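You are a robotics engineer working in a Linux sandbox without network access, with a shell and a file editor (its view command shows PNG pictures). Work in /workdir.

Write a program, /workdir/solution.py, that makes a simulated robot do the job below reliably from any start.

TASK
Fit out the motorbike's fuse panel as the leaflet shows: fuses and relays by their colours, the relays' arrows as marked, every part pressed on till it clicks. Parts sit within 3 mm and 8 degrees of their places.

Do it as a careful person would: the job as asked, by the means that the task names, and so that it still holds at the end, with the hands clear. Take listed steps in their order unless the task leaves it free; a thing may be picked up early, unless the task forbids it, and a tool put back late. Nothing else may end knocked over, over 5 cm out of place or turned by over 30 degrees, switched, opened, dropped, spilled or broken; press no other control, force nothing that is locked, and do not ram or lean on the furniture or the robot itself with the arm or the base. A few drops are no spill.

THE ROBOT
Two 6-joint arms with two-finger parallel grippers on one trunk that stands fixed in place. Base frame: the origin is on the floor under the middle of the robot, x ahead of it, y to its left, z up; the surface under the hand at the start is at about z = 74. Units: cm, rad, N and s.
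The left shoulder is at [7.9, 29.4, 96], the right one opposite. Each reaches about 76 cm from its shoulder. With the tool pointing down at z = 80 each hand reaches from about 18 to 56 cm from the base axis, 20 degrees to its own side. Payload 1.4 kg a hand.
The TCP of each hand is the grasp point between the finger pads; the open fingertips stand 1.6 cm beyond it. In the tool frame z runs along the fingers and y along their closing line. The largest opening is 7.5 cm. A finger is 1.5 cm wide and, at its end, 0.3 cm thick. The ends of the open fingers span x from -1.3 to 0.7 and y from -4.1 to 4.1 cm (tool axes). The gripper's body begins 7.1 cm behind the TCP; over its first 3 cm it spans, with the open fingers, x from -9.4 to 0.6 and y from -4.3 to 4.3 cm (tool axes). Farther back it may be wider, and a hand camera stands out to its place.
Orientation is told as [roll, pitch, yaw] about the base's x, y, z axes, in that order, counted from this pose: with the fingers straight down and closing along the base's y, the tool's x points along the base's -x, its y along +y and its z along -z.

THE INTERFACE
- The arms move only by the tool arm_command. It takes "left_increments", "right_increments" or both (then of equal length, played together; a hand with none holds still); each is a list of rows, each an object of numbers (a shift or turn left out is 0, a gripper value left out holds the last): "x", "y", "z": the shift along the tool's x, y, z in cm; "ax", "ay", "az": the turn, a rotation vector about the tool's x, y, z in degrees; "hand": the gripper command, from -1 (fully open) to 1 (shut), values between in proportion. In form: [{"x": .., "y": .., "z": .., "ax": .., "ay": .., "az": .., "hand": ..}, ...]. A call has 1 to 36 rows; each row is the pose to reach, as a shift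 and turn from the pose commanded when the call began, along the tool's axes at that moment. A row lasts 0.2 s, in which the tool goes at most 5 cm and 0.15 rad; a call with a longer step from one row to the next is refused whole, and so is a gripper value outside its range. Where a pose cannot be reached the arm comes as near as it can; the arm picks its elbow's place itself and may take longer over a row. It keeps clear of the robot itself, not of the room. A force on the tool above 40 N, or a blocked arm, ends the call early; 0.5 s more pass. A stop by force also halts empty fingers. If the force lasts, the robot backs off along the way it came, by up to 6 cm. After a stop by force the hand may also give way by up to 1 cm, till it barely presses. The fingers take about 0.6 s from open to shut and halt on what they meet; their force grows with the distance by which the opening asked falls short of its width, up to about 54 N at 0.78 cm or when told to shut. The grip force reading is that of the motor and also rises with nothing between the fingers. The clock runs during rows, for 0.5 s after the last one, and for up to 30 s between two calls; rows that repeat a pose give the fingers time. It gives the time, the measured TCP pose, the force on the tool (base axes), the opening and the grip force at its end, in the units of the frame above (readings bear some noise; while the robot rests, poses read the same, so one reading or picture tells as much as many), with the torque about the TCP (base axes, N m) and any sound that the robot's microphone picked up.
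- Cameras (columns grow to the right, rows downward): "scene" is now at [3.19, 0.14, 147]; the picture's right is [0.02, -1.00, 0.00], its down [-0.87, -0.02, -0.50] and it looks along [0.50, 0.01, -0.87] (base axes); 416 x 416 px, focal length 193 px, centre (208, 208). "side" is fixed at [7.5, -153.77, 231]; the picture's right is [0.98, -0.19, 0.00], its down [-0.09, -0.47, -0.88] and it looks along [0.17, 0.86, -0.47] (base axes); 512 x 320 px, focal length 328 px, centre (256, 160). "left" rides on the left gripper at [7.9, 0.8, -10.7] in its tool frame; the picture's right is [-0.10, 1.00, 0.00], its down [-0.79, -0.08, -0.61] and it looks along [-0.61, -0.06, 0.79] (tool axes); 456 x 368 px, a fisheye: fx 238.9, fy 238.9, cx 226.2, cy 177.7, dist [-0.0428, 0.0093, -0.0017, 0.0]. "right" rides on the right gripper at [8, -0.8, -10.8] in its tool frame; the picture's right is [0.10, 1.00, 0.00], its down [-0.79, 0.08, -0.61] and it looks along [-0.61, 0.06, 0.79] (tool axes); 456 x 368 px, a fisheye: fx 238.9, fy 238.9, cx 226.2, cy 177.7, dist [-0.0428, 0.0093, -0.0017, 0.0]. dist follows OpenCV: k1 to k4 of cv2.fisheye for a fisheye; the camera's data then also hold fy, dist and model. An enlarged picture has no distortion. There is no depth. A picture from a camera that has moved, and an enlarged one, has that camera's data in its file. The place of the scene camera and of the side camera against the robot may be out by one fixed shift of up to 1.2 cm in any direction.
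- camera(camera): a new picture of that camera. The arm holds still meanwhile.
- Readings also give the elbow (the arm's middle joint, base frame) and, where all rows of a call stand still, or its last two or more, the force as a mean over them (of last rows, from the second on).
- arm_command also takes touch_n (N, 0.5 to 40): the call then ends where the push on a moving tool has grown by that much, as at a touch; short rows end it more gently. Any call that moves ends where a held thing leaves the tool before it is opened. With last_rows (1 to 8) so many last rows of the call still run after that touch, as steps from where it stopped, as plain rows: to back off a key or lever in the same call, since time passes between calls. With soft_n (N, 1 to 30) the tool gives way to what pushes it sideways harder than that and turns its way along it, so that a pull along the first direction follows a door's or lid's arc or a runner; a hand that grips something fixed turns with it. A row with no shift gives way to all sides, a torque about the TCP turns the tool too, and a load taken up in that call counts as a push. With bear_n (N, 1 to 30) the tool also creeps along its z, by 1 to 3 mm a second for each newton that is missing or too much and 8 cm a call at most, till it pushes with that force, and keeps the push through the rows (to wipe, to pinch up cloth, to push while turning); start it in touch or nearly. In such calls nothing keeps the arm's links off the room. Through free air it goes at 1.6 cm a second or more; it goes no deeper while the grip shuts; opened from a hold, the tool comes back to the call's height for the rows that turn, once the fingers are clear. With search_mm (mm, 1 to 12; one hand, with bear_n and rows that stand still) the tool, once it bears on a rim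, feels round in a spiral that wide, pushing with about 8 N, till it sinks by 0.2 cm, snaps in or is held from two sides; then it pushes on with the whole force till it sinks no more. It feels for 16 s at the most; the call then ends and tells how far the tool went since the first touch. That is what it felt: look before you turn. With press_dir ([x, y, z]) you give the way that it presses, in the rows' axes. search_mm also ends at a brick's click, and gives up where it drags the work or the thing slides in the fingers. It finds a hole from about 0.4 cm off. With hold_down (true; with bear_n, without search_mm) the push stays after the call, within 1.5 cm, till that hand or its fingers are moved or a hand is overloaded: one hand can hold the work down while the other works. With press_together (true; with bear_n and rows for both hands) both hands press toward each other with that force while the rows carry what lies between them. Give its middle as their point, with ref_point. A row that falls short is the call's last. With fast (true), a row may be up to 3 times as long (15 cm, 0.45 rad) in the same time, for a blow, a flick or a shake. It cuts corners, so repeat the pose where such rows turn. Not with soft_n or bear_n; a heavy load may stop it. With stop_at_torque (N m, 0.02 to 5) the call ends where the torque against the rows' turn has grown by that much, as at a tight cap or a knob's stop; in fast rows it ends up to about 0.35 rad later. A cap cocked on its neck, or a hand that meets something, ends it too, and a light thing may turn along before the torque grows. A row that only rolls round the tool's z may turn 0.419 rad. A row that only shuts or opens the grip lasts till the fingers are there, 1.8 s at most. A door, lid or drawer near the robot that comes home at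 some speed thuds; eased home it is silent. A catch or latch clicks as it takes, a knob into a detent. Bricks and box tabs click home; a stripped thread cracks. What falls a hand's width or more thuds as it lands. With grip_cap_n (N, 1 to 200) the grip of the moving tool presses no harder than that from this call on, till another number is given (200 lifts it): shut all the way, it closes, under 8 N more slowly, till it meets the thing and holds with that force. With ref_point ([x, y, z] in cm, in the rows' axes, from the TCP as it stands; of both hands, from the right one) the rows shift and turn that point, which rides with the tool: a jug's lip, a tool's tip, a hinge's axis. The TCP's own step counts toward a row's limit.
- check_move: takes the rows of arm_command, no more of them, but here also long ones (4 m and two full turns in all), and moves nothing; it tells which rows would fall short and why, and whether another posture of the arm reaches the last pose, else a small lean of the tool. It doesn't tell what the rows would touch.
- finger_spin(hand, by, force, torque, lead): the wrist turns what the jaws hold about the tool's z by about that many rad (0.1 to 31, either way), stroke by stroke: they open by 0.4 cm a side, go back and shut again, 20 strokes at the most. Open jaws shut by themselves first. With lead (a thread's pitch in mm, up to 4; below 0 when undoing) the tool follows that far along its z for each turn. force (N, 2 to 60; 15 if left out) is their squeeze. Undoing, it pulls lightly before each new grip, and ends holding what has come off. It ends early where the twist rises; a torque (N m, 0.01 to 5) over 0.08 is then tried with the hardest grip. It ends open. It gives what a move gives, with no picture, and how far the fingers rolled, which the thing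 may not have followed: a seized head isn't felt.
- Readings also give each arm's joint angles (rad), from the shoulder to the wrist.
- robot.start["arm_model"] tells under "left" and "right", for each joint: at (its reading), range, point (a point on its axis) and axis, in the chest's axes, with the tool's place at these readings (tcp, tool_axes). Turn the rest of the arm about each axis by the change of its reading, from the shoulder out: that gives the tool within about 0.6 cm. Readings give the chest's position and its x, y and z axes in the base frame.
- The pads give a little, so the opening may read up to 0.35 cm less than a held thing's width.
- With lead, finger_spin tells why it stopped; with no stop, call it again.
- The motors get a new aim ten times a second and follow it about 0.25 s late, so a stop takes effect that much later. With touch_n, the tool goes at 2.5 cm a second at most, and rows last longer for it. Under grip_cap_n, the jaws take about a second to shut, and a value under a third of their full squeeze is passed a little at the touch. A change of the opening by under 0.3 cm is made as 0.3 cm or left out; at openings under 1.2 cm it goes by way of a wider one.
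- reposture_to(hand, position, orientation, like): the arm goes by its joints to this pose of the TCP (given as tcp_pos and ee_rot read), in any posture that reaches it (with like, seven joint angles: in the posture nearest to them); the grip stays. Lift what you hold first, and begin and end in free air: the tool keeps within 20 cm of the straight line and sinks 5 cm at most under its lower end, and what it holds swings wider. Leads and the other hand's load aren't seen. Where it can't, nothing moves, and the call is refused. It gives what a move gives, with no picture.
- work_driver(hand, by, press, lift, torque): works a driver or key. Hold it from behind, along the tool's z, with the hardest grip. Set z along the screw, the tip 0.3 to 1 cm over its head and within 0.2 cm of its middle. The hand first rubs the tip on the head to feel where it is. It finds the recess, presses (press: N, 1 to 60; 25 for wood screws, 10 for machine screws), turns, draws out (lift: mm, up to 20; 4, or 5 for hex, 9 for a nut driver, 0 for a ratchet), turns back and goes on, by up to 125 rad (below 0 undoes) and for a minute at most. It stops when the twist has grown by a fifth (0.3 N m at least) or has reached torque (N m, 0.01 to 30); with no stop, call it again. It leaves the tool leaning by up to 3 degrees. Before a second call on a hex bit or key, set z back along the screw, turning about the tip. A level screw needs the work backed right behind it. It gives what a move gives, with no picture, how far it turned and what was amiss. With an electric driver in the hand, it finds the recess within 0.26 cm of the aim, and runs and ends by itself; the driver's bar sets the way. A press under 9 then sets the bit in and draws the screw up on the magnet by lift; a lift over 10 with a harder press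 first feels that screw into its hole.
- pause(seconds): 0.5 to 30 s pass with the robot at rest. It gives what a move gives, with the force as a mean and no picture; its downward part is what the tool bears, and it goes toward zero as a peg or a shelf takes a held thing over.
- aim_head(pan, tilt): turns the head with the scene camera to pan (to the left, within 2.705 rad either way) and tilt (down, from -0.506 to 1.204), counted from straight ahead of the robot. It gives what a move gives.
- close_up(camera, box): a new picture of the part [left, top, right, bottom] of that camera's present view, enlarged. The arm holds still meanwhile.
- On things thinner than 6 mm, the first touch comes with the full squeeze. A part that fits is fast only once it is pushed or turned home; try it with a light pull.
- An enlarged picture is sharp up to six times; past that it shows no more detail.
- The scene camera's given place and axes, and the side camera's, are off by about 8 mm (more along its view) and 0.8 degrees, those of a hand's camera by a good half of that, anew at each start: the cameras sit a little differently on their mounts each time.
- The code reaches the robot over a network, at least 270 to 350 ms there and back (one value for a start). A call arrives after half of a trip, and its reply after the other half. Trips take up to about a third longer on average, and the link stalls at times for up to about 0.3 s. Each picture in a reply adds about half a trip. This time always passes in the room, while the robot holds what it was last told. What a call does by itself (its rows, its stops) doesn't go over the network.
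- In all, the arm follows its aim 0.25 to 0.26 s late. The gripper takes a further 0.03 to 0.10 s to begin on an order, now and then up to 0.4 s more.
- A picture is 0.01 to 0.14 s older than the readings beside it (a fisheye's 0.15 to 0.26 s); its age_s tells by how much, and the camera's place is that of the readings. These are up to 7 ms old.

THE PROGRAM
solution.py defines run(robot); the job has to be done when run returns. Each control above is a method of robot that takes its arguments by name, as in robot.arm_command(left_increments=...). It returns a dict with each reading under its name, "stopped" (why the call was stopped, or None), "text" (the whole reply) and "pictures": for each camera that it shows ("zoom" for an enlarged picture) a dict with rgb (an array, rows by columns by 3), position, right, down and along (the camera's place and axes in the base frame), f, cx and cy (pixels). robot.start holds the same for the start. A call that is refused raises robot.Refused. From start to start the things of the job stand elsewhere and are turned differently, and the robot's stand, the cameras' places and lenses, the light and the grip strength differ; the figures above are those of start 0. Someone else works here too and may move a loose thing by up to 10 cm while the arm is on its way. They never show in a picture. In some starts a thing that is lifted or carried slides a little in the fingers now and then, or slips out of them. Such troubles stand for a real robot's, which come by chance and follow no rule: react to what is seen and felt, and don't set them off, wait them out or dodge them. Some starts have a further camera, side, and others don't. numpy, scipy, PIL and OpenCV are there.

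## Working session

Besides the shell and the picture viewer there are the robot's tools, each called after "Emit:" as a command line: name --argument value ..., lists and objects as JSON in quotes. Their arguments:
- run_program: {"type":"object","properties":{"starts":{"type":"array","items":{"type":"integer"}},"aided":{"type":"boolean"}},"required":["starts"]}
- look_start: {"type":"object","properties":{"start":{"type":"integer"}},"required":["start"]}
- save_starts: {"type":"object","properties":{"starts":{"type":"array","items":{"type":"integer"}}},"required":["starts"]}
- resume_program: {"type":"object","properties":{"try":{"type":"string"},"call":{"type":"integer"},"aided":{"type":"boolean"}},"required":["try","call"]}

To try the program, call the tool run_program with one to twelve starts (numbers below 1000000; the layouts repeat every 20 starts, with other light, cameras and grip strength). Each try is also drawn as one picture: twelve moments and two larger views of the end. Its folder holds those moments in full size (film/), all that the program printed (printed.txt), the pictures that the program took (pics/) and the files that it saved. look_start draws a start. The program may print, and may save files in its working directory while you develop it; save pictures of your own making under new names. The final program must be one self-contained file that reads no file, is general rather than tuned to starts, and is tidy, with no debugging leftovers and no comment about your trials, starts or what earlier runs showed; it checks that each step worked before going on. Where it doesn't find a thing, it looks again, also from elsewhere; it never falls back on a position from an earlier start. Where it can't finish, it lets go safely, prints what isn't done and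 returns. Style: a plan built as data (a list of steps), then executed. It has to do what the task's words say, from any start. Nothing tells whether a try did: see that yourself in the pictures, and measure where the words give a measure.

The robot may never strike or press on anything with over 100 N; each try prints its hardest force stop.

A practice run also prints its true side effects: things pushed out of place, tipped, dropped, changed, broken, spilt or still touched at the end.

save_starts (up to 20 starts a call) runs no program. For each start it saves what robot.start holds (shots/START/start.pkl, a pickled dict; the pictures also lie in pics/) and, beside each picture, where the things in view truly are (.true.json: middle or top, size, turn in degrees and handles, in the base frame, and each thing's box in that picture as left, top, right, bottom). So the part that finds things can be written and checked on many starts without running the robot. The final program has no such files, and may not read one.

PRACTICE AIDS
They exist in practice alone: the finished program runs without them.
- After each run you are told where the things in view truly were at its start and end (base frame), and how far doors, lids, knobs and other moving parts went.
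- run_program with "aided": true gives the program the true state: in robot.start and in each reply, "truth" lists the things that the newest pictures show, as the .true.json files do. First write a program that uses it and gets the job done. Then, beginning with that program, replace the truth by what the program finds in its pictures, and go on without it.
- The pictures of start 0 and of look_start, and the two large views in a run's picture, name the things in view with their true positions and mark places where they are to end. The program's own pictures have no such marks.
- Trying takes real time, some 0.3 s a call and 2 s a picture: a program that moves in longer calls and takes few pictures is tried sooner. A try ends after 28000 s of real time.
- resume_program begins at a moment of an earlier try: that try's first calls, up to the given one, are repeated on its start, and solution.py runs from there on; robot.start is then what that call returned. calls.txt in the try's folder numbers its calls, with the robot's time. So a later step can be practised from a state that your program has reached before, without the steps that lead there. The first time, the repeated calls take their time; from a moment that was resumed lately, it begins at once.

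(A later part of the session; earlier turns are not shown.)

```bash
cd /workdir && cat src/d_models.py src/e_arm.py
```

```text
# ---------------------------------------------------------------- the panel, the parts and the gripper

TOP = 3.42
RELAY_Y = {'white': 7.03, 'blue': 0.41}
FUSE_Y = {'yellow': 0.64, 'green': 3.04, 'red': 5.44, 'blue': 7.84}
FLASHER_AT, IGNITION_AT, BLOCK_AT = (3.61, -6.39, TOP), (-3.6, -6.41, TOP), (-3.605, 4.235, TOP)
BLOCK_HEIGHT = 0.806


def panel_shape():
    solids = [box((0, 0, 0.3), (15.54, 23.4, 0.6), 'dark', weight=0.5),
              box((0, 0, TOP / 2 + 0.3), (12.9, 19.94, TOP - 0.6), 'dark', weight=0.3),
              prism(SQUARE * (1.385, 5.106), 0, BLOCK_HEIGHT, 'grey', BLOCK_AT),
              box((8.95, -8.7, 0.95), (2.1, 3.1, 1.9), 'white', weight=0),
              box((8.0, -4.3, 1.0), (3.0, 5.8, 2.0), 'hidden', weight=0)]
    for colour, y in RELAY_Y.items():
        solids += collar(SQUARE * 1.753, SQUARE * 1.466, 1.25, colour, (3.6, y, TOP))
        solids.append(prism([(0.63, 0), (1.55, -0.58), (1.55, 0.58)], 0, 0.01, 'white', (0, y, TOP)))
    solids += collar(circle(1.84, 20), circle(1.64, 20), 1.36, 'grey', FLASHER_AT)
    solids += collar(SQUARE * (0.944, 1.642), SQUARE * (0.694, 1.369), 1.25, 'red', IGNITION_AT)
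    for colour, y in FUSE_Y.items():
        solids.append(box((-1.366, y, TOP), (0.72, 1.62, 0.02), colour))
        solids.append(box((BLOCK_AT[0], y, TOP + BLOCK_HEIGHT), (1.74, 0.38, 0.01), 'black'))
    return Shape(solids)


def blade(at, axes, width, length, paint):
    w = width / 2
    outline = [(-w, 0), (-w, 0.13 - length), (0.13 - w, -length), (w - 0.13, -length), (w, 0.13 - length), (w, 0)]
    return prism(outline, -0.04, 0.04, paint, at, axes, weight=0.7)


def relay_shape(colour):
    blades = [((0.85, 0, 0), 'yzx'), ((-0.815, 0, 0), 'xzy'), ((0, 0.85, 0), 'xzy'), ((0, -0.85, 0), 'xzy')]
    return Shape([box((0, 0, 1.65), (2.8, 2.8, 2.7), colour, radius=0.08),
                  box((0, 0, 0.15), (2.86, 2.86, 0.3), 'black'),
                  prism(ARROW, 3.0, 3.01, 'white' if colour == 'blue' else 'black')]
                 + [blade(at, axes, 0.635, 1.12, 'brass') for at, axes in blades])


def fuse_shape(colour):
    return Shape([box((0, 0, 0.54), (1.85, 0.5, 1.08), colour, radius=0.04),
                  box((0, 0, 1.165), (1.91, 0.54, 0.17), colour, radius=0.03)]
                 + [blade((x, 0, 0), 'xzy', 0.52, 0.65, 'metal') for x in (-0.467, 0.467)])


def flasher_shape():
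    rings = [level(circle(r), z) for r, z in ((1.39, 0), (1.5, 0.11), (1.5, 3.44), (1.39, 3.55))]
    return Shape([loft(rings[i], rings[i + 1], 'metal') for i in (1, 0, 2)]
                 + [blade((0, y, 0), 'xzy', 0.63, 1.1, 'brass') for y in (-0.49, 0.49)])


def ignition_shape():
    return Shape([box((0, 0, 1.8), (2.42, 5.6, 3.6), 'red', radius=0.15),
                  box((0, 0, -0.61), (1.22, 2.64, 1.22), 'white', radius=0.08)]
                 + [box((x, 0, 1.86), (0.02, 4.44, 1.83), 'white') for x in (-1.21, 1.21)])


def lid_shape():
    return Shape([box((0, 0, 1.2), (3.45, 10.9, 2.4), 'metal', weight=0.6)]
                 + [box((x, 0, 2.4), (0.9, 3.0, 0.02), 'grey', weight=2) for x in (-1.2, 1.2)])


ARROW = np.array([(-0.85, 0), (0.5, -0.9), (0.5, 0.9)])
PANEL = panel_shape()
STAND = Shape([box((0, 0, 1.25), (14, 6, 2.5), 'wood')])
LEAFLET = Shape([loft(*(level(SQUARE * (0.25, 21.5) + (0.25 + 0.554 * z, 0), z) for z in (0, 27.4)), 'hidden')])

# What else stands around the panel: its shape, and the middle and radius of the region in which to look for it.
FIXTURES = {'board': (Shape([box((0, 0, 0.6), (20, 18, 1.2), 'wood'), box((0, 0, 3.9), (19, 16.4, 5.4), 'hidden', weight=0)]),
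                      (14.5, 36), 8),
            'fuse stand': (Shape([box((0, 0, 1), (4.4, 17, 2), 'wood'), box((0, 0, 2.62), (1.9, 0.54, 1.25), 'orange')]),
                           (-14.3, 11.6), 11),
            'relay stand': (STAND, (0, 18), 11),
            'flasher stand': (STAND, (0, -18), 11)}

# A finger's sections along the tool's z: z, x from, x to, and its inner and outer face beyond half the opening.
FINGER = np.array([(1.59, -0.682, 0.526, 0.005, 0.298), (-1.053, -2.956, 0.594, 0.076, 0.726),
                   (-3.94, -5.464, 0.628, 0.258, 1.908), (-6.2, -9.4, 0.65, 0.26, 2.15)])
TIP = FINGER[0, 0]


def fingers_shape(width, play=0.0):
    """The fingers at an opening, or the room that they sweep as each opens by play."""
    solids = []
    for side in (1, -1):
        rings = np.array([[(x, side * (width / 2 + y), z) for x, y in ((a, i), (b, i), (b, o + play), (a, o + play))]
                          for z, a, b, i, o in FINGER])
        root = rings[2:] + np.array([(-0.3, -0.1, 0.3), (0.1, -0.1, 0.3), (0.1, 0.1, 0.3), (-0.3, 0.1, 0.3)]) * (1, side, 1)
        solids += [loft(*rings[k:k + 2], 'dark', radius=0.04) for k in (0, 1)] + [loft(*root, 'hidden', weight=0)]
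    return Shape(solids)


def finger_section(z):
    return (np.interp(-z, -FINGER[:, 0], FINGER[:, k]) for k in range(1, 5))


def hand_balls(width, play=0.0, spare=0.0):
    """Rows of x, y, z and radius that stand for the gripper: points on its fingers and balls in its body."""
    levels = TIP - np.array([0, 0.25, 0.5, 0.8, 1.1, 1.5, 2, 2.6, 3.3, 4, 4.7, 5.4, 6.5, 7.6])
    points = [(x, side * (width / 2 + y), z, 0) for z, a, b, inner, outer in zip(levels, *finger_section(levels))
              for side in (1, -1) for y, count in ((inner, 2 + (z == TIP)), (outer + play, 3 + (z < -1)))
              for x in np.linspace(a, b, count)]
    return np.vstack([points, WRIST_BALLS + (0, 0, 0, spare)])


WRIST = Shape([box((-4.35, 0, -8.5), (10.3, 10, 4), 'hidden'), box((9.1, 0, -12.3), (3.2, 4.6, 3.2), 'hidden'),
               prism(circle(3.2, 8), -20, -10, 'hidden', (-4.4, 0, 0)), box((3.5, 0, -13.5), (10, 3, 2), 'hidden')])
WRIST_BALLS = np.array([(x, y, z, 1.2) for x in np.linspace(-8.5, -0.2, 4) for y in (-4, -1.3, 1.3, 4) for z in (-7.5, -9.6)]
                       + [(-4.4, 0, z, 3.4) for z in (-12.5, -16.6)] + [(x, 0, -13.5, 1.5) for x in (1, 3.5, 6)]
                       + [(9.1, y, -12.3, 1.9) for y in (-0.9, 0.9)])


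# ---------------------------------------------------------------- the arms

AXES = np.array([EZ, EY, EY, EY, -EX, EZ])
LINKS = np.array([(2, 0, 0), (0, 0, 26.4), (0, 0, 25.2243), (0, 0, 7.4), (0, 0, 0), (4.4, 0, 16.63)])
LIMITS = np.array([(-2, 2), (-1.54, 2.06), (0.15, 2.8), (-1.296, 1.776), (-1.536, 1.536), (-2.06, 2.06)])
MASSES = ((1, 1.2, (0, 0, 13)), (2, 1.0, (0, 0, 12.6)), (3, 0.45, (0, 0, 3.7)), (4, 0.4, (0, 0, 0)), (6, 0.6, (-4, 0, -9)))
LIMBS = [(1, Shape([box((0, 0, 13), (10, 10, 36), 'hidden')])), (2, Shape([box((-2, 0, 12), (12, 9, 32), 'hidden')])),
         (3, Shape([box((0, 0, 4), (8, 8, 14), 'hidden')]))]
LIMB_BALLS = [(2, (-2, 0, z), 5.5) for z in (0, 6, 12, 18, 24)] + [(3, (0, 0, z), 4.2) for z in (1, 6)]
OPENING = 7.5
DOWN = pose(np.diag([-1, 1, -1]))


def frames(q):
    """The frames of the six joints and of the tool, in the shoulder's frame."""
    T, out = np.eye(4), []
    for i in range(6):
        out.append(T @ pose(rot(q[..., i, None] * AXES[i])))
        T = out[-1] @ shift(LINKS[i])
    return np.stack(out + [T], -3)


def joints(T):
    """The joint angles for a pose of the tool in the shoulder's frame. The elbow's is 0 beyond reach."""
    wrist = apply(T, -LINKS[5])
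    swing = np.arctan2(wrist[..., 1], wrist[..., 0])
    R = rot(-swing[..., None] * EZ) @ T[..., :3, :3]
    pitch = np.arctan2(R[..., 0, 2], R[..., 2, 2]) % (2 * np.pi)
    x, y = (np.cos(pitch) * R[..., 0, k] - np.sin(pitch) * R[..., 2, k] for k in (0, 1))
    upper, lower, short = LINKS[1:4, 2]
    out, up = norm(wrist[..., :2], axis=-1) - LINKS[0, 0] - short * np.sin(pitch), wrist[..., 2] - short * np.cos(pitch)
    elbow = np.arccos(np.clip((out ** 2 + up ** 2 - upper ** 2 - lower ** 2) / (2 * upper * lower), -1, 1))
    lift = np.arctan2(out, up) - np.arctan2(lower * np.sin(elbow), upper + lower * np.cos(elbow))
    return np.stack([swing, lift, elbow, pitch - lift - elbow, np.arcsin(np.clip(R[..., 1, 2], -1, 1)),
                     np.arctan2(-y, x)], -1)


def leeway(q):
    return np.minimum(q - LIMITS[:, 0], LIMITS[:, 1] - q).min(-1)


def torques(F, link, point, force):
    """What a force (N) at a point on one of the frames does to each joint (N m)."""
    axes = (F[..., :6, :3, :3] @ AXES[..., None])[..., 0]
    lever = apply(F[..., link, :, :], point)[..., None, :] - F[..., :6, :3, 3]
    return (np.cross(lever, force) * axes).sum(-1) * (np.arange(6) <= link) / 100


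def loads(q):
    F = frames(q)
    return sum(torques(F, link, point, -9.8 * mass * EZ) for link, mass, point in MASSES)


def aimed(yaw=0, lean=0, toward=0):
    """Fingers down and turned by yaw, then leaning so that they point toward a compass direction (degrees)."""
    yaw, lean, toward = np.broadcast_arrays(yaw, lean, toward)
    return turn(EZ, toward) @ turn(-EY, lean) @ turn(EZ, yaw - toward) @ DOWN


def camera_pose(picture):
    axes = np.array([picture[k] for k in ('right', 'down', 'along')]).T
    return pose(Rotation.from_matrix(axes).as_matrix(), picture['position'])


class Link:
    """The robot's controls, its newest readings and the sounds that it has heard."""

    def __init__(self, robot):
        self.robot, self.readings, self.heard = robot, robot.start, ''
        self.sizes = {name: np.array(p['rgb'].shape[1::-1]) for name, p in robot.start['pictures'].items()}

    def call(self, control, **arguments):
        try:
            reply = getattr(self.robot, control)(**arguments)
        except self.robot.Refused as refusal:
            raise Trouble(f'{control} was refused: {refusal}') from None
        if 'left_tcp_pos' in reply:
            self.readings = reply
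        self.heard += ''.join(line for line in reply['text'].splitlines() if line.startswith('heard'))
        return reply

    def close_up(self, camera, centre, half):
        size = self.sizes[camera]
        half = min(half, size.min() / 2)
        centre = np.clip(centre, half, size - half)
        corners = [int(round(v)) for v in (*(centre - half), *(centre + half))]
        return self.call('close_up', camera=camera, box=corners)['pictures']['zoom']


class Arm:
    """An arm whose readings are turned into true poses by errors that it learns from its sightings of the panel.

    The errors are a shift and turn of the shoulder, an offset and a sag for each joint, and a shift and turn of
    the tool. The tool's frame is that of the fingers as its camera sees them.
    """

    DOUBT = np.r_[[2.0] * 3, [0.06] * 3, [0.025] * 6, [0.008] * 6, [0.6] * 3, [0.02] * 3]

    def __init__(self, link, name):
        self.link, self.name, self.side = link, name, 1 if name == 'left' else -1
        self.shoulder = shift(np.add(link.readings['chest position'], (6, 30 * self.side, 0)))
        self.lens = link.readings['pictures'][name]
        self.mount = self.eye = inv(self.shoulder @ self.read) @ camera_pose(self.lens)
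        self.base, self.errors, self.sightings = self.shoulder, np.zeros(24), []
        self.gains, self.held, self.command = 1.0, None, self.read

    def reading(self, what):
        return self.link.readings[f'{self.name}_{what}']

    @property
    def read(self):
        R = Rotation.from_euler('xyz', self.reading('ee_rot')).as_matrix()
        return inv(self.shoulder) @ pose(R, self.reading('tcp_pos')) @ DOWN

    @property
    def q(self):
        return joints(self.read)

    @property
    def width(self):
        return self.reading('gripper_width')

    @property
    def push(self):
        return self.reading('contact_force')[2]

    @property
    def pose(self):
        return self.frames(self.q)[6]

    def frames(self, q, errors=None):
        e = self.errors if errors is None else errors
        F = self.base @ twist(e[:6]) @ frames(q + e[6:12] + e[12:18] * loads(q))
        F[..., 6, :, :] = F[..., 6, :, :] @ twist(e[18:])
        return F

    def reach(self, T):
        """The readings of the joints at true poses of the tool, and how far they keep from their limits."""
        e = self.errors
        true = joints(inv(self.base @ twist(e[:6])) @ T @ inv(twist(e[18:])))
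        q = true - e[6:12] - e[12:18] * loads(true)
        return q, np.minimum(leeway(q), true[..., 2] - LIMITS[2, 0])

    def learn(self, view, fit):
        """Take in a fit of the panel and work out the errors anew."""
        seen = inv(view.camera) @ fit.T
        cov = inv(fit.info) + spread(0.05, 0.15, inv(seen) @ inv(self.eye))
        self.sightings.append((self.q, self.eye @ seen, np.linalg.cholesky(inv(cov)).T))
        q, seen, weight = (np.array(column) for column in zip(*self.sightings))

        def misfit(e):
            off = untwist(self.frames(q, e)[:, 6] @ seen)
            return np.r_[(weight @ off[..., None]).ravel(), e / self.DOUBT]

        self.errors = least_squares(misfit, self.errors, x_scale=self.DOUBT, loss='soft_l1', f_scale=3, max_nfev=12).x

    def things(self, q=None):
        """The arm's solids, as they may hide other things or stand in their way."""
        F = self.frames(self.q if q is None else q)
        return [(fingers_shape(self.width), F[6]), (WRIST, F[6])] + [(shape, F[k]) for k, shape in LIMBS]

    def room(self, q, things, balls=None):
        """The gap between the arm and the things; the gripper counts as it is now unless its balls are given."""
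        if balls is None:
            load = apply(self.held.belief.T, self.held.corners) if self.held else np.zeros((0, 3))
            balls = np.vstack([hand_balls(self.width), level(load, 0)])
        F = self.frames(q)
        limbs = np.stack([apply(F[..., k, :, :], point) for k, point, _ in LIMB_BALLS], -2)
        points = np.concatenate([apply(F[..., 6, :, :], balls[:, :3]), limbs], -2)
        return clearance(points, np.r_[balls[:, 3], [r for *_, r in LIMB_BALLS]], things)

    def play(self, steps):
        """Send steps, each a pose in the frame of the tool as commanded."""
        values = untwist(np.array(steps)) * np.repeat([1, 180 / np.pi], 3)
        rows = [dict(zip(('x', 'y', 'z', 'ax', 'ay', 'az'), row)) for row in values.tolist()]
        self.command = self.command @ steps[-1]
        stopped = self.link.call('arm_command', **{self.name + '_increments': rows})['stopped']
        if stopped:
            raise Trouble(f'the {self.name} arm was stopped: {stopped}')

    def follow(self, path, pace=3.5):
        """Go through a list of joint angles, starting and ending gently."""
        fine = np.vstack([np.linspace(a, b, 30) for a, b in zip(path, path[1:])])
        T = frames(fine)[:, 6]
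        d = untwist(inv(T[:-1]) @ T[1:])
        rows = np.r_[0, np.cumsum(np.maximum(norm(d[:, :3], axis=1) / pace, norm(d[:, 3:], axis=1) / 0.125) + 1e-9)]
        speed = np.minimum(np.minimum(np.arange(1, int(rows[-1]) + 5), np.arange(int(rows[-1]) + 4, 0, -1)) / 3, 1)
        at = np.r_[0, np.cumsum(speed)] / speed.sum() * rows[-1]
        T = frames(np.array([np.interp(at, rows, column) for column in fine.T]).T)[:, 6]
        for i in range(0, len(T) - 1, 36):
            self.play(inv(T[i]) @ T[i + 1:i + 37])

    def route(self, q, things):
        """A list of joint angles that leads to q clear of the things."""
        ends = np.array([self.q, q])
        need = min(2.0, *(self.room(ends, things) - 0.15)) - 0.05
        lifted, margin = self.reach(shift(7 * EZ) @ self.frames(ends)[:, 6])
        a, b = np.where(margin[:, None] > 0, lifted, ends - (0, 0.15, 0, 0, 0, 0))
        noise = np.random.default_rng(0).normal(size=(80, 6)) * np.linspace(0.1, 0.7, 80)[:, None]
        middles = [m for m in (a + b) / 2 + noise - (0, 0.15, 0, 0, 0, 0) if leeway(m) > 0.05]
        for via in [[], [a], [b], [a, b]] + [way for m in middles for way in ([m], [a, m, b])]:
            path = [ends[0], *via, q]
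            fine = np.vstack([np.linspace(s, t, 3 + int(np.abs(s - t).max() / 0.04)) for s, t in zip(path, path[1:])])
            if self.room(fine, things).min() > need:
                return path
        raise Trouble(f'the {self.name} arm finds no clear way')

    def step(self, T, pace=1.5):
        """Move the command straight by a step in the tool's frame."""
        x = untwist(T)
        n = min(int(max(norm(x[:3]) / pace, norm(x[3:]) / 0.08)) + 1, 35)
        self.play(twist(x * np.minimum(np.arange(1, n + 2) / n, 1)[:, None]))

    def slide(self, T, pace=1.5):
        """Move the tool straight to a true pose."""
        self.step(inv(frames(self.reach(self.pose)[0])[6]) @ frames(self.reach(T)[0])[6], pace)

    def settle(self, T, within=0.05, about=(0, 0, 0), tries=5):
        """Correct the tool's pose until a point of the tool is where it should be."""
        for _ in range(tries):
            off = norm(apply(self.pose, about) - apply(T, about))
            if off < within and degrees_between(self.pose, T) < 0.4 + 4 * within:
                break
            self.slide(T)

    def grip(self, width, **options):
        row = {'hand': float(np.clip(1 - 2 * width / OPENING, -1, 1))}
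        return self.link.call('arm_command', **{self.name + '_increments': [row]}, **options)

    def view(self, X, half, things=()):
        """A close-up of what lies within half (cm) of a point."""
        x = apply(inv(self.pose @ self.eye), X)
        angle = np.arctan2(norm(x[:2]), x[2])
        radius = self.lens['f'] * angle * np.polyval([*self.lens['dist'][::-1], 1], angle ** 2)
        centre = np.array([self.lens['cx'], self.lens['cy']]) + radius * unit(x[:2])
        picture = self.link.close_up(self.name, centre, max(self.lens['f'] * np.arctan(half / norm(x)), 30))
        view = View(picture, self.pose @ self.eye, self.gains)
        view.screens = self.things()[:2] + list(things)
        return view

    def standpoints(self, X, distance, turns, above=0.3):
        """Poses of the tool, turned as given, from which its camera sees a point above the fingers."""
        sight = apply(self.eye, distance * unit((0, -above, 1)))
        return shift(X) @ turns @ shift(-sight)
```

```bash
cd /workdir && cat src/f_parts.py src/g_bench.py
```

```text
# ---------------------------------------------------------------- the parts and the ways to hold them

class Grasps:
    """Poses of the tool in a part's frame, each with its opening and a cost that grows as the hold gets weaker.

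    A pair of faces is given by the turn that brings the closing line across it, the width between the faces,
    their breadth and their height.
    """

    def __init__(self, faces):
        poses, widths, costs, leans = [], [], [], []
        lean, depth, aside = (a.ravel() for a in np.meshgrid(np.arange(-180, 180, 15), (0.35, 0.5, 0.7, 0.92),
                                                             np.linspace(-0.48, 0.48, 7)))
        c, s = np.abs(np.cos(np.radians(lean))), np.abs(np.sin(np.radians(lean)))
        for yaw, width, breadth, height in faces:
            reach = max(breadth, width * (breadth < 0.5))
            tip = np.c_[aside * (c * breadth + s * height) - FINGER[0, 1:3].mean(), 0 * c,
                        (depth - 0.5) * (c * height + s * reach) - TIP]
            G = shift(height / 2 * EZ) @ aimed(lean=lean) @ shift(tip)
            face = np.array(list(itertools.product(np.linspace(-0.5, 0.5, 15) * breadth, [0], np.linspace(0, height, 15))))
            x, _, z = np.moveaxis(apply(inv(G), face), -1, 0)
            a, b, _, _ = finger_section(z)
            pad = (x > a) & (x < b) & (z < TIP) & (z > TIP - 2.6)
            share = pad / np.maximum(pad.sum(1, keepdims=True), 1)
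            centre = share @ face
            strength = (share * norm(face - centre[:, None], axis=2)).sum(1)
            good = strength > 0.45 * strength.max()
            for flip in (0, 180):
                poses += list(turn(EZ, yaw + flip) @ G[good])
                costs += list(np.log(strength.max() / strength[good]) + 0.4 * np.abs(centre[good, 0]))
                widths += [width] * good.sum()
                leans += list(lean[good])
        self.poses, self.widths, self.costs, self.leans = (np.array(v) for v in (poses, widths, costs, leans))


class Part:
    """A part with its seat on the panel, and what is believed about its pose.

    The belief is told in the world while the part lies or sits, and in the tool's frame while a hand holds it.
    The entry is how far the part goes down from first meeting its socket.
    """

    def __init__(self, name, shape, paint, seat, entry, twins, rests, grasps):
        self.name, self.shape, self.paint, self.seat, self.entry = name, shape, paint, shift(seat), entry
        self.twins, self.grasps = turn(EZ, np.arange(twins) * 360 / twins), grasps
        self.rests = np.array([pose(Rotation.align_vectors([-EZ], [down])[0].as_matrix()) for down in rests])
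        self.corners = shape.points[::2 if len(shape.points) > 100 else 1]
        self.belief, self.hand, self.width, self.missed_at = None, None, 0.0, []
        self.entered = self.seated = False
        self.rim = min(entry, 1.4 if entry < 2 else BLOCK_HEIGHT) - 0.15
        self.arrow = np.zeros(4) if twins == 1 else None

    @property
    def pose(self):
        return self.hand.pose @ self.belief.T if self.hand else self.belief.T

    @property
    def middle(self):
        return apply(self.pose, self.shape.middle)

    @property
    def gripped(self):
        return self.hand.width > 0.5 * self.width

    def lying(self, X, yaws, rests=None):
        """Poses of the part around a point, resting in each of its ways."""
        turns = turn(EZ, np.asarray(yaws))[:, None] @ (self.rests if rests is None else rests)
        return (shift(X) @ turns @ shift(-self.shape.middle)).reshape(-1, 4, 4)

    def read_arrow(self, view):
        """Add what a view shows of a relay's arrow, and turn the belief the way that it most likely points."""
        face = level(np.array(list(itertools.product(np.linspace(-1.15, 1.15, 24), repeat=2))), self.shape.high[2])
        X = apply(self.belief.T, face)
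        sight = view.camera[:3, 3] - X
        u = view.project(X)
        seen = ~view.hidden(u, norm(sight, axis=1) - 0.2) & ((u > 0) & (u < view.size)).all(1)
        facing = unit(sight[0]) @ self.belief.T[:3, 2]
        if facing < 0.15 or seen.mean() < 0.4:
            return
        rgb = view.sample(u)[seen, 0]
        mark = rgb[:, 0] * (1 if self.paint == 'blue' else -1)
        turns = turn(EZ, np.arange(4) * 90)
        x, y, _ = np.moveaxis(apply(inv(turns), face[seen]), -1, 0)
        inside = (x < ARROW[1, 0]) & (np.abs(y) < ARROW[2, 1] * (x - ARROW[0, 0]) / (ARROW[1, 0] - ARROW[0, 0]))
        inside = inside - inside.mean(1, keepdims=True)
        match = unit(inside) @ (mark - mark.mean()) / np.hypot(norm(mark - mark.mean()), 3 * len(mark) ** 0.5)
        self.arrow += match * smooth(match.max(), 0.4, 0.7) * seen.mean()
        best = self.arrow.argmax()
        log('arrow', facing, seen.mean(), match, self.arrow)  # dbg
        self.belief, self.arrow = self.belief.moved(right=turns[best]), np.roll(self.arrow, -best)

    @property
    def arrow_known(self):
        return self.arrow is None or self.arrow[0] - self.arrow[1:].max() > 0.12


def make_parts():
    relay = Grasps([(0, 2.8, 2.8, 3.0), (90, 2.8, 2.8, 3.0)])
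    fuse = Grasps([(0, 0.5, 1.85, 1.25), (90, 1.87, 0.5, 1.25)])
    parts = [Part(f'{colour} relay', relay_shape(colour), colour, (3.6, y, TOP), 1.25, 1,
                  [EX, EY, -EX, -EY, -EZ, EZ], relay) for colour, y in RELAY_Y.items()]
    parts += [Part(f'{colour} fuse', fuse_shape(colour), colour, (BLOCK_AT[0], y, TOP + BLOCK_HEIGHT), 0.65, 2,
                   [EY, EX, -EZ, EZ], fuse) for colour, y in FUSE_Y.items()]
    parts += [Part('flasher can', flasher_shape(), 'metal', FLASHER_AT, 1.36, 2, [*level(circle(1, 8)[:4], 0), -EZ, EZ],
                   Grasps([(yaw, 3.0, 0.4, 3.5) for yaw in range(0, 180, 30)])),
              Part('ignition unit', ignition_shape(), 'red', IGNITION_AT + 1.25 * EZ, 1.22, 2, [EX, EY, -EZ, EZ],
                   Grasps([(0, 5.6, 2.4, 3.6), (90, 2.42, 5.6, 3.6)])),
              Part('lid', lid_shape(), 'metal', BLOCK_AT, 2.1, 2, [-EZ], Grasps([(90, 3.45, 6, 2.4)]))]
    return {part.name: part for part in parts}


# ---------------------------------------------------------------- the bench as the cameras find it

TABLE_HEIGHT = 74
TABLE = Shape([box((0, 0, -10), (300, 300, 20), 'hidden')])
SHELF = Shape([box((4.5, 0, 84.5), (25, 88, 5), 'hidden'), box((-2, 0, 120), (14, 14, 66), 'hidden')])


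def balance(view, T):
    """The gains that make the panel's white and grey fittings neutral."""
    rgb, solid, _ = view.patches(PANEL, T, 120)
    grey = np.median(rgb[np.isin(PANEL.paint[solid], (PAINT['grey'], PAINT['white']))], 0)
    return grey.mean() / grey


class Bench:
    """Knows where the robot, the panel and the loose things are."""

    def __init__(self, robot):
        self.link = Link(robot)
        self.arms = [Arm(self.link, 'left'), Arm(self.link, 'right')]
        self.parts = make_parts()
        self.ground = [(TABLE, shift((TABLE_HEIGHT + 10) * EZ)), (SHELF, np.eye(4))]
        self.fixtures, self.head, self.lens, self.gains = {}, None, None, 1.0
        self.rng = np.random.default_rng(0)

    def other(self, arm):
        return self.arms[arm is self.arms[0]]

    def things(self, arm=None, but=None):
        """What an arm has to keep clear of, or with no arm named all that is on the table."""
        parts = [p for p in self.parts.values() if p.belief and p is not but and (not p.hand or arm and p.hand is not arm)]
        return (self.ground + list(self.fixtures.values())
                + [(p.shape, p.pose) for p in parts] + (self.other(arm).things() if arm else []))

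    def go(self, arm, T):
        """Take a hand to a pose by a clear way."""
        q, margin = arm.reach(T)
        if margin < 0:
            raise Trouble(f'the {arm.name} arm cannot reach its aim')
        arm.follow(arm.route(q, self.things(arm)), 2.5 if arm.held else 4.0)

    def park(self, *arms):
        for arm in arms:
            q = joints(shift((20, 26 * arm.side, 5)) @ aimed(50 * arm.side))
            if np.abs(arm.q - q).max() > 0.15:
                arm.follow(arm.route(q, self.things(arm)), 2.5 if arm.held else 4.0)

    def overview(self, points):
        """The head camera's view of some points, put together from close-ups."""
        X = apply(inv(self.head), points)
        u = np.clip(X[:, :2] / X[:, 2:] * self.lens['f'] + (self.lens['cx'], self.lens['cy']), 0, len(self.lens['rgb']))
        lo, hi = u.min(0), u.max(0)
        width, height = hi - lo
        count = int(np.ceil(width / height - 0.3))
        half = max(height / 2, width / count / 2) + 1
        centres = np.linspace(lo[0] + half, hi[0] - half, count) if count > 1 else [lo[0] + width / 2]
        views = [View(self.link.close_up('scene', (x, lo[1] + height / 2), half), self.head, self.gains) for x in centres]
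        whole = views[0]
        for view in views[1:]:
            scale = whole.f / view.f
            place = np.c_[np.eye(2) * scale, whole.c - view.c * scale]
            size = np.array([int(place[0, 2] + view.size[0] * scale), whole.size[1]])
            rgb = cv2.warpAffine(view.rgb, place, size.tolist(), borderMode=cv2.BORDER_REPLICATE)
            rgb[:, :whole.size[0] - 2] = whole.rgb[:, :-2]
            whole = whole.but(rgb=rgb, size=size)
        return whole

    def find_panel(self):
        """Find the panel with the head camera and make its frame the world's."""
        self.park(*self.arms)
        for pan, tilt, centre in ((0.08, 1.0, (50, 7)), (0.4, 1.0, (45, 30)), (-0.3, 1.0, (45, -18))):
            self.link.call('aim_head', pan=pan, tilt=tilt)
            self.lens = self.link.call('camera', camera='scene')['pictures']['scene']
            self.head, around = camera_pose(self.lens), shift((*centre, TABLE_HEIGHT))
            view = self.overview(apply(around, level(SQUARE * 28, 0)))
            doubt = spread((5, 5, 1.2), (1, 1, 6))
            guesses = candidates(view, PANEL, around @ turn(EZ, np.arange(-24, 25, 6)), 20, 3, 80)
            T = max((Fit(view, PANEL, T, doubt, 8) for _, T in guesses), key=lambda fit: fit.score).T
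            view = self.overview(apply(T, PANEL.points))
            fit = best_fit(view, PANEL, T, doubt, 1.0)
            log('panel', fit.score, deg(fit.T)); show('panel', view, (PANEL, fit.T))  # dbg
            if fit.score > 0.4:
                self.gains, world = balance(view, fit.T), inv(fit.T)
                self.head = world @ self.head
                self.ground = [(TABLE, np.eye(4)), (SHELF, world), (PANEL, np.eye(4))]
                for arm in self.arms:
                    arm.base = world @ arm.shoulder
                return
        raise Trouble('the fuse panel is not in view')

    def sight_panel(self, arm, radius):
        """Fit the panel in a picture of a hand's camera and let the arm learn from it."""
        view = arm.view(PANEL.middle, 12 + radius / 2, self.things(arm)[3:])
        doubt = spread(radius, 1.5 * radius)
        guesses = candidates(view, PANEL, turn(EZ, radius * np.array([-1.2, 0, 1.2])), radius, 2, 90) if radius > 1 else []
        fits = [Fit(view, PANEL, T, doubt, 26, spacing=9) for _, T in [*guesses, (0, np.eye(4))]]
        fit = max(fits, key=lambda fit: fit.score)
        log('sight', arm.name, np.array([f.score for f in fits]), deg(fit.T)); show('sight', view, (PANEL, fit.T))  # dbg
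        if fit.score > 0.45:
            if not arm.sightings:
                arm.gains = balance(view, fit.T)
            arm.learn(view, fit)

    def sight_fingers(self, arm):
        """Find where the hand's camera sits against its fingers."""
        belief = Belief(np.eye(4), spread(0.5, 0.6, arm.mount))
        for width, radius in ((5.0, 1.2), (1.5, 0.5)):
            arm.grip(width)
            view = arm.view(apply(arm.pose, (-1.5, 0, -1)), 5).but(camera=arm.eye, screens=[])
            belief, fit = belief.after(view, fingers_shape(arm.width), radius, 0.01, 0.1)
            log('fingers', arm.name, fit.score, deg(belief.T)); show('fingers', view, (fingers_shape(arm.width), fit.T))  # dbg
            if fit.score < 0.3:
                return False
        arm.eye = inv(belief.T) @ arm.eye
        arm.errors[18:] = untwist(belief.T)
        return True

    def calibrate(self, arm):
        """Learn an arm's errors from pictures of its fingers and of the panel."""
        self.park(self.other(arm))
        rng = np.random.default_rng(1)
        turns = aimed(rng.uniform(-130, 130, 1500), rng.uniform(0, 75, 1500), rng.uniform(-180, 180, 1500))
        poses = arm.standpoints(PANEL.middle, 27, turns, 0.35)
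        q, margin = arm.reach(poses)
        q = q[(margin > 0.15) & (poses[:, 2, 3] > 13) & ((poses @ arm.eye)[:, 2, 2] < -0.55)]
        q = q[arm.room(q, [(shape, shift(4 * EZ - 3 * EX) @ T) for shape, T in self.things(arm)]) > 2.5]
        chosen = [q[np.argmax((arm.frames(q)[:, 6] @ arm.eye)[:, 2, 3])]]
        while len(chosen) < 8:
            chosen.append(q[np.argmax(norm((q[:, None] - chosen) * (2, 2, 1.5, 1, 1, 0.6), axis=2).min(1))])
        for spot in ((-12, 8 * arm.side, 16), (-16, 20, 16), (-10, -14, 18), (-16, 0, 22)):
            self.go(arm, shift(spot) @ aimed(-20 * arm.side, 15, -25 * arm.side))
            if self.sight_fingers(arm):
                break
        else:
            raise Trouble(f'the {arm.name} camera does not make out its fingers')
        while chosen:
            q = chosen.pop(np.argmin(np.abs(arm.q - chosen).max(1)) if arm.sightings else 0)
            arm.follow(arm.route(q, self.things(arm)))
            self.link.call('pause', seconds=0.5)
            self.sight_panel(arm, (5.0, 3.0, 2.0)[min(len(arm.sightings), 2)])
        if len(arm.sightings) < 5:
            raise Trouble(f'the {arm.name} camera does not make out the panel')
```

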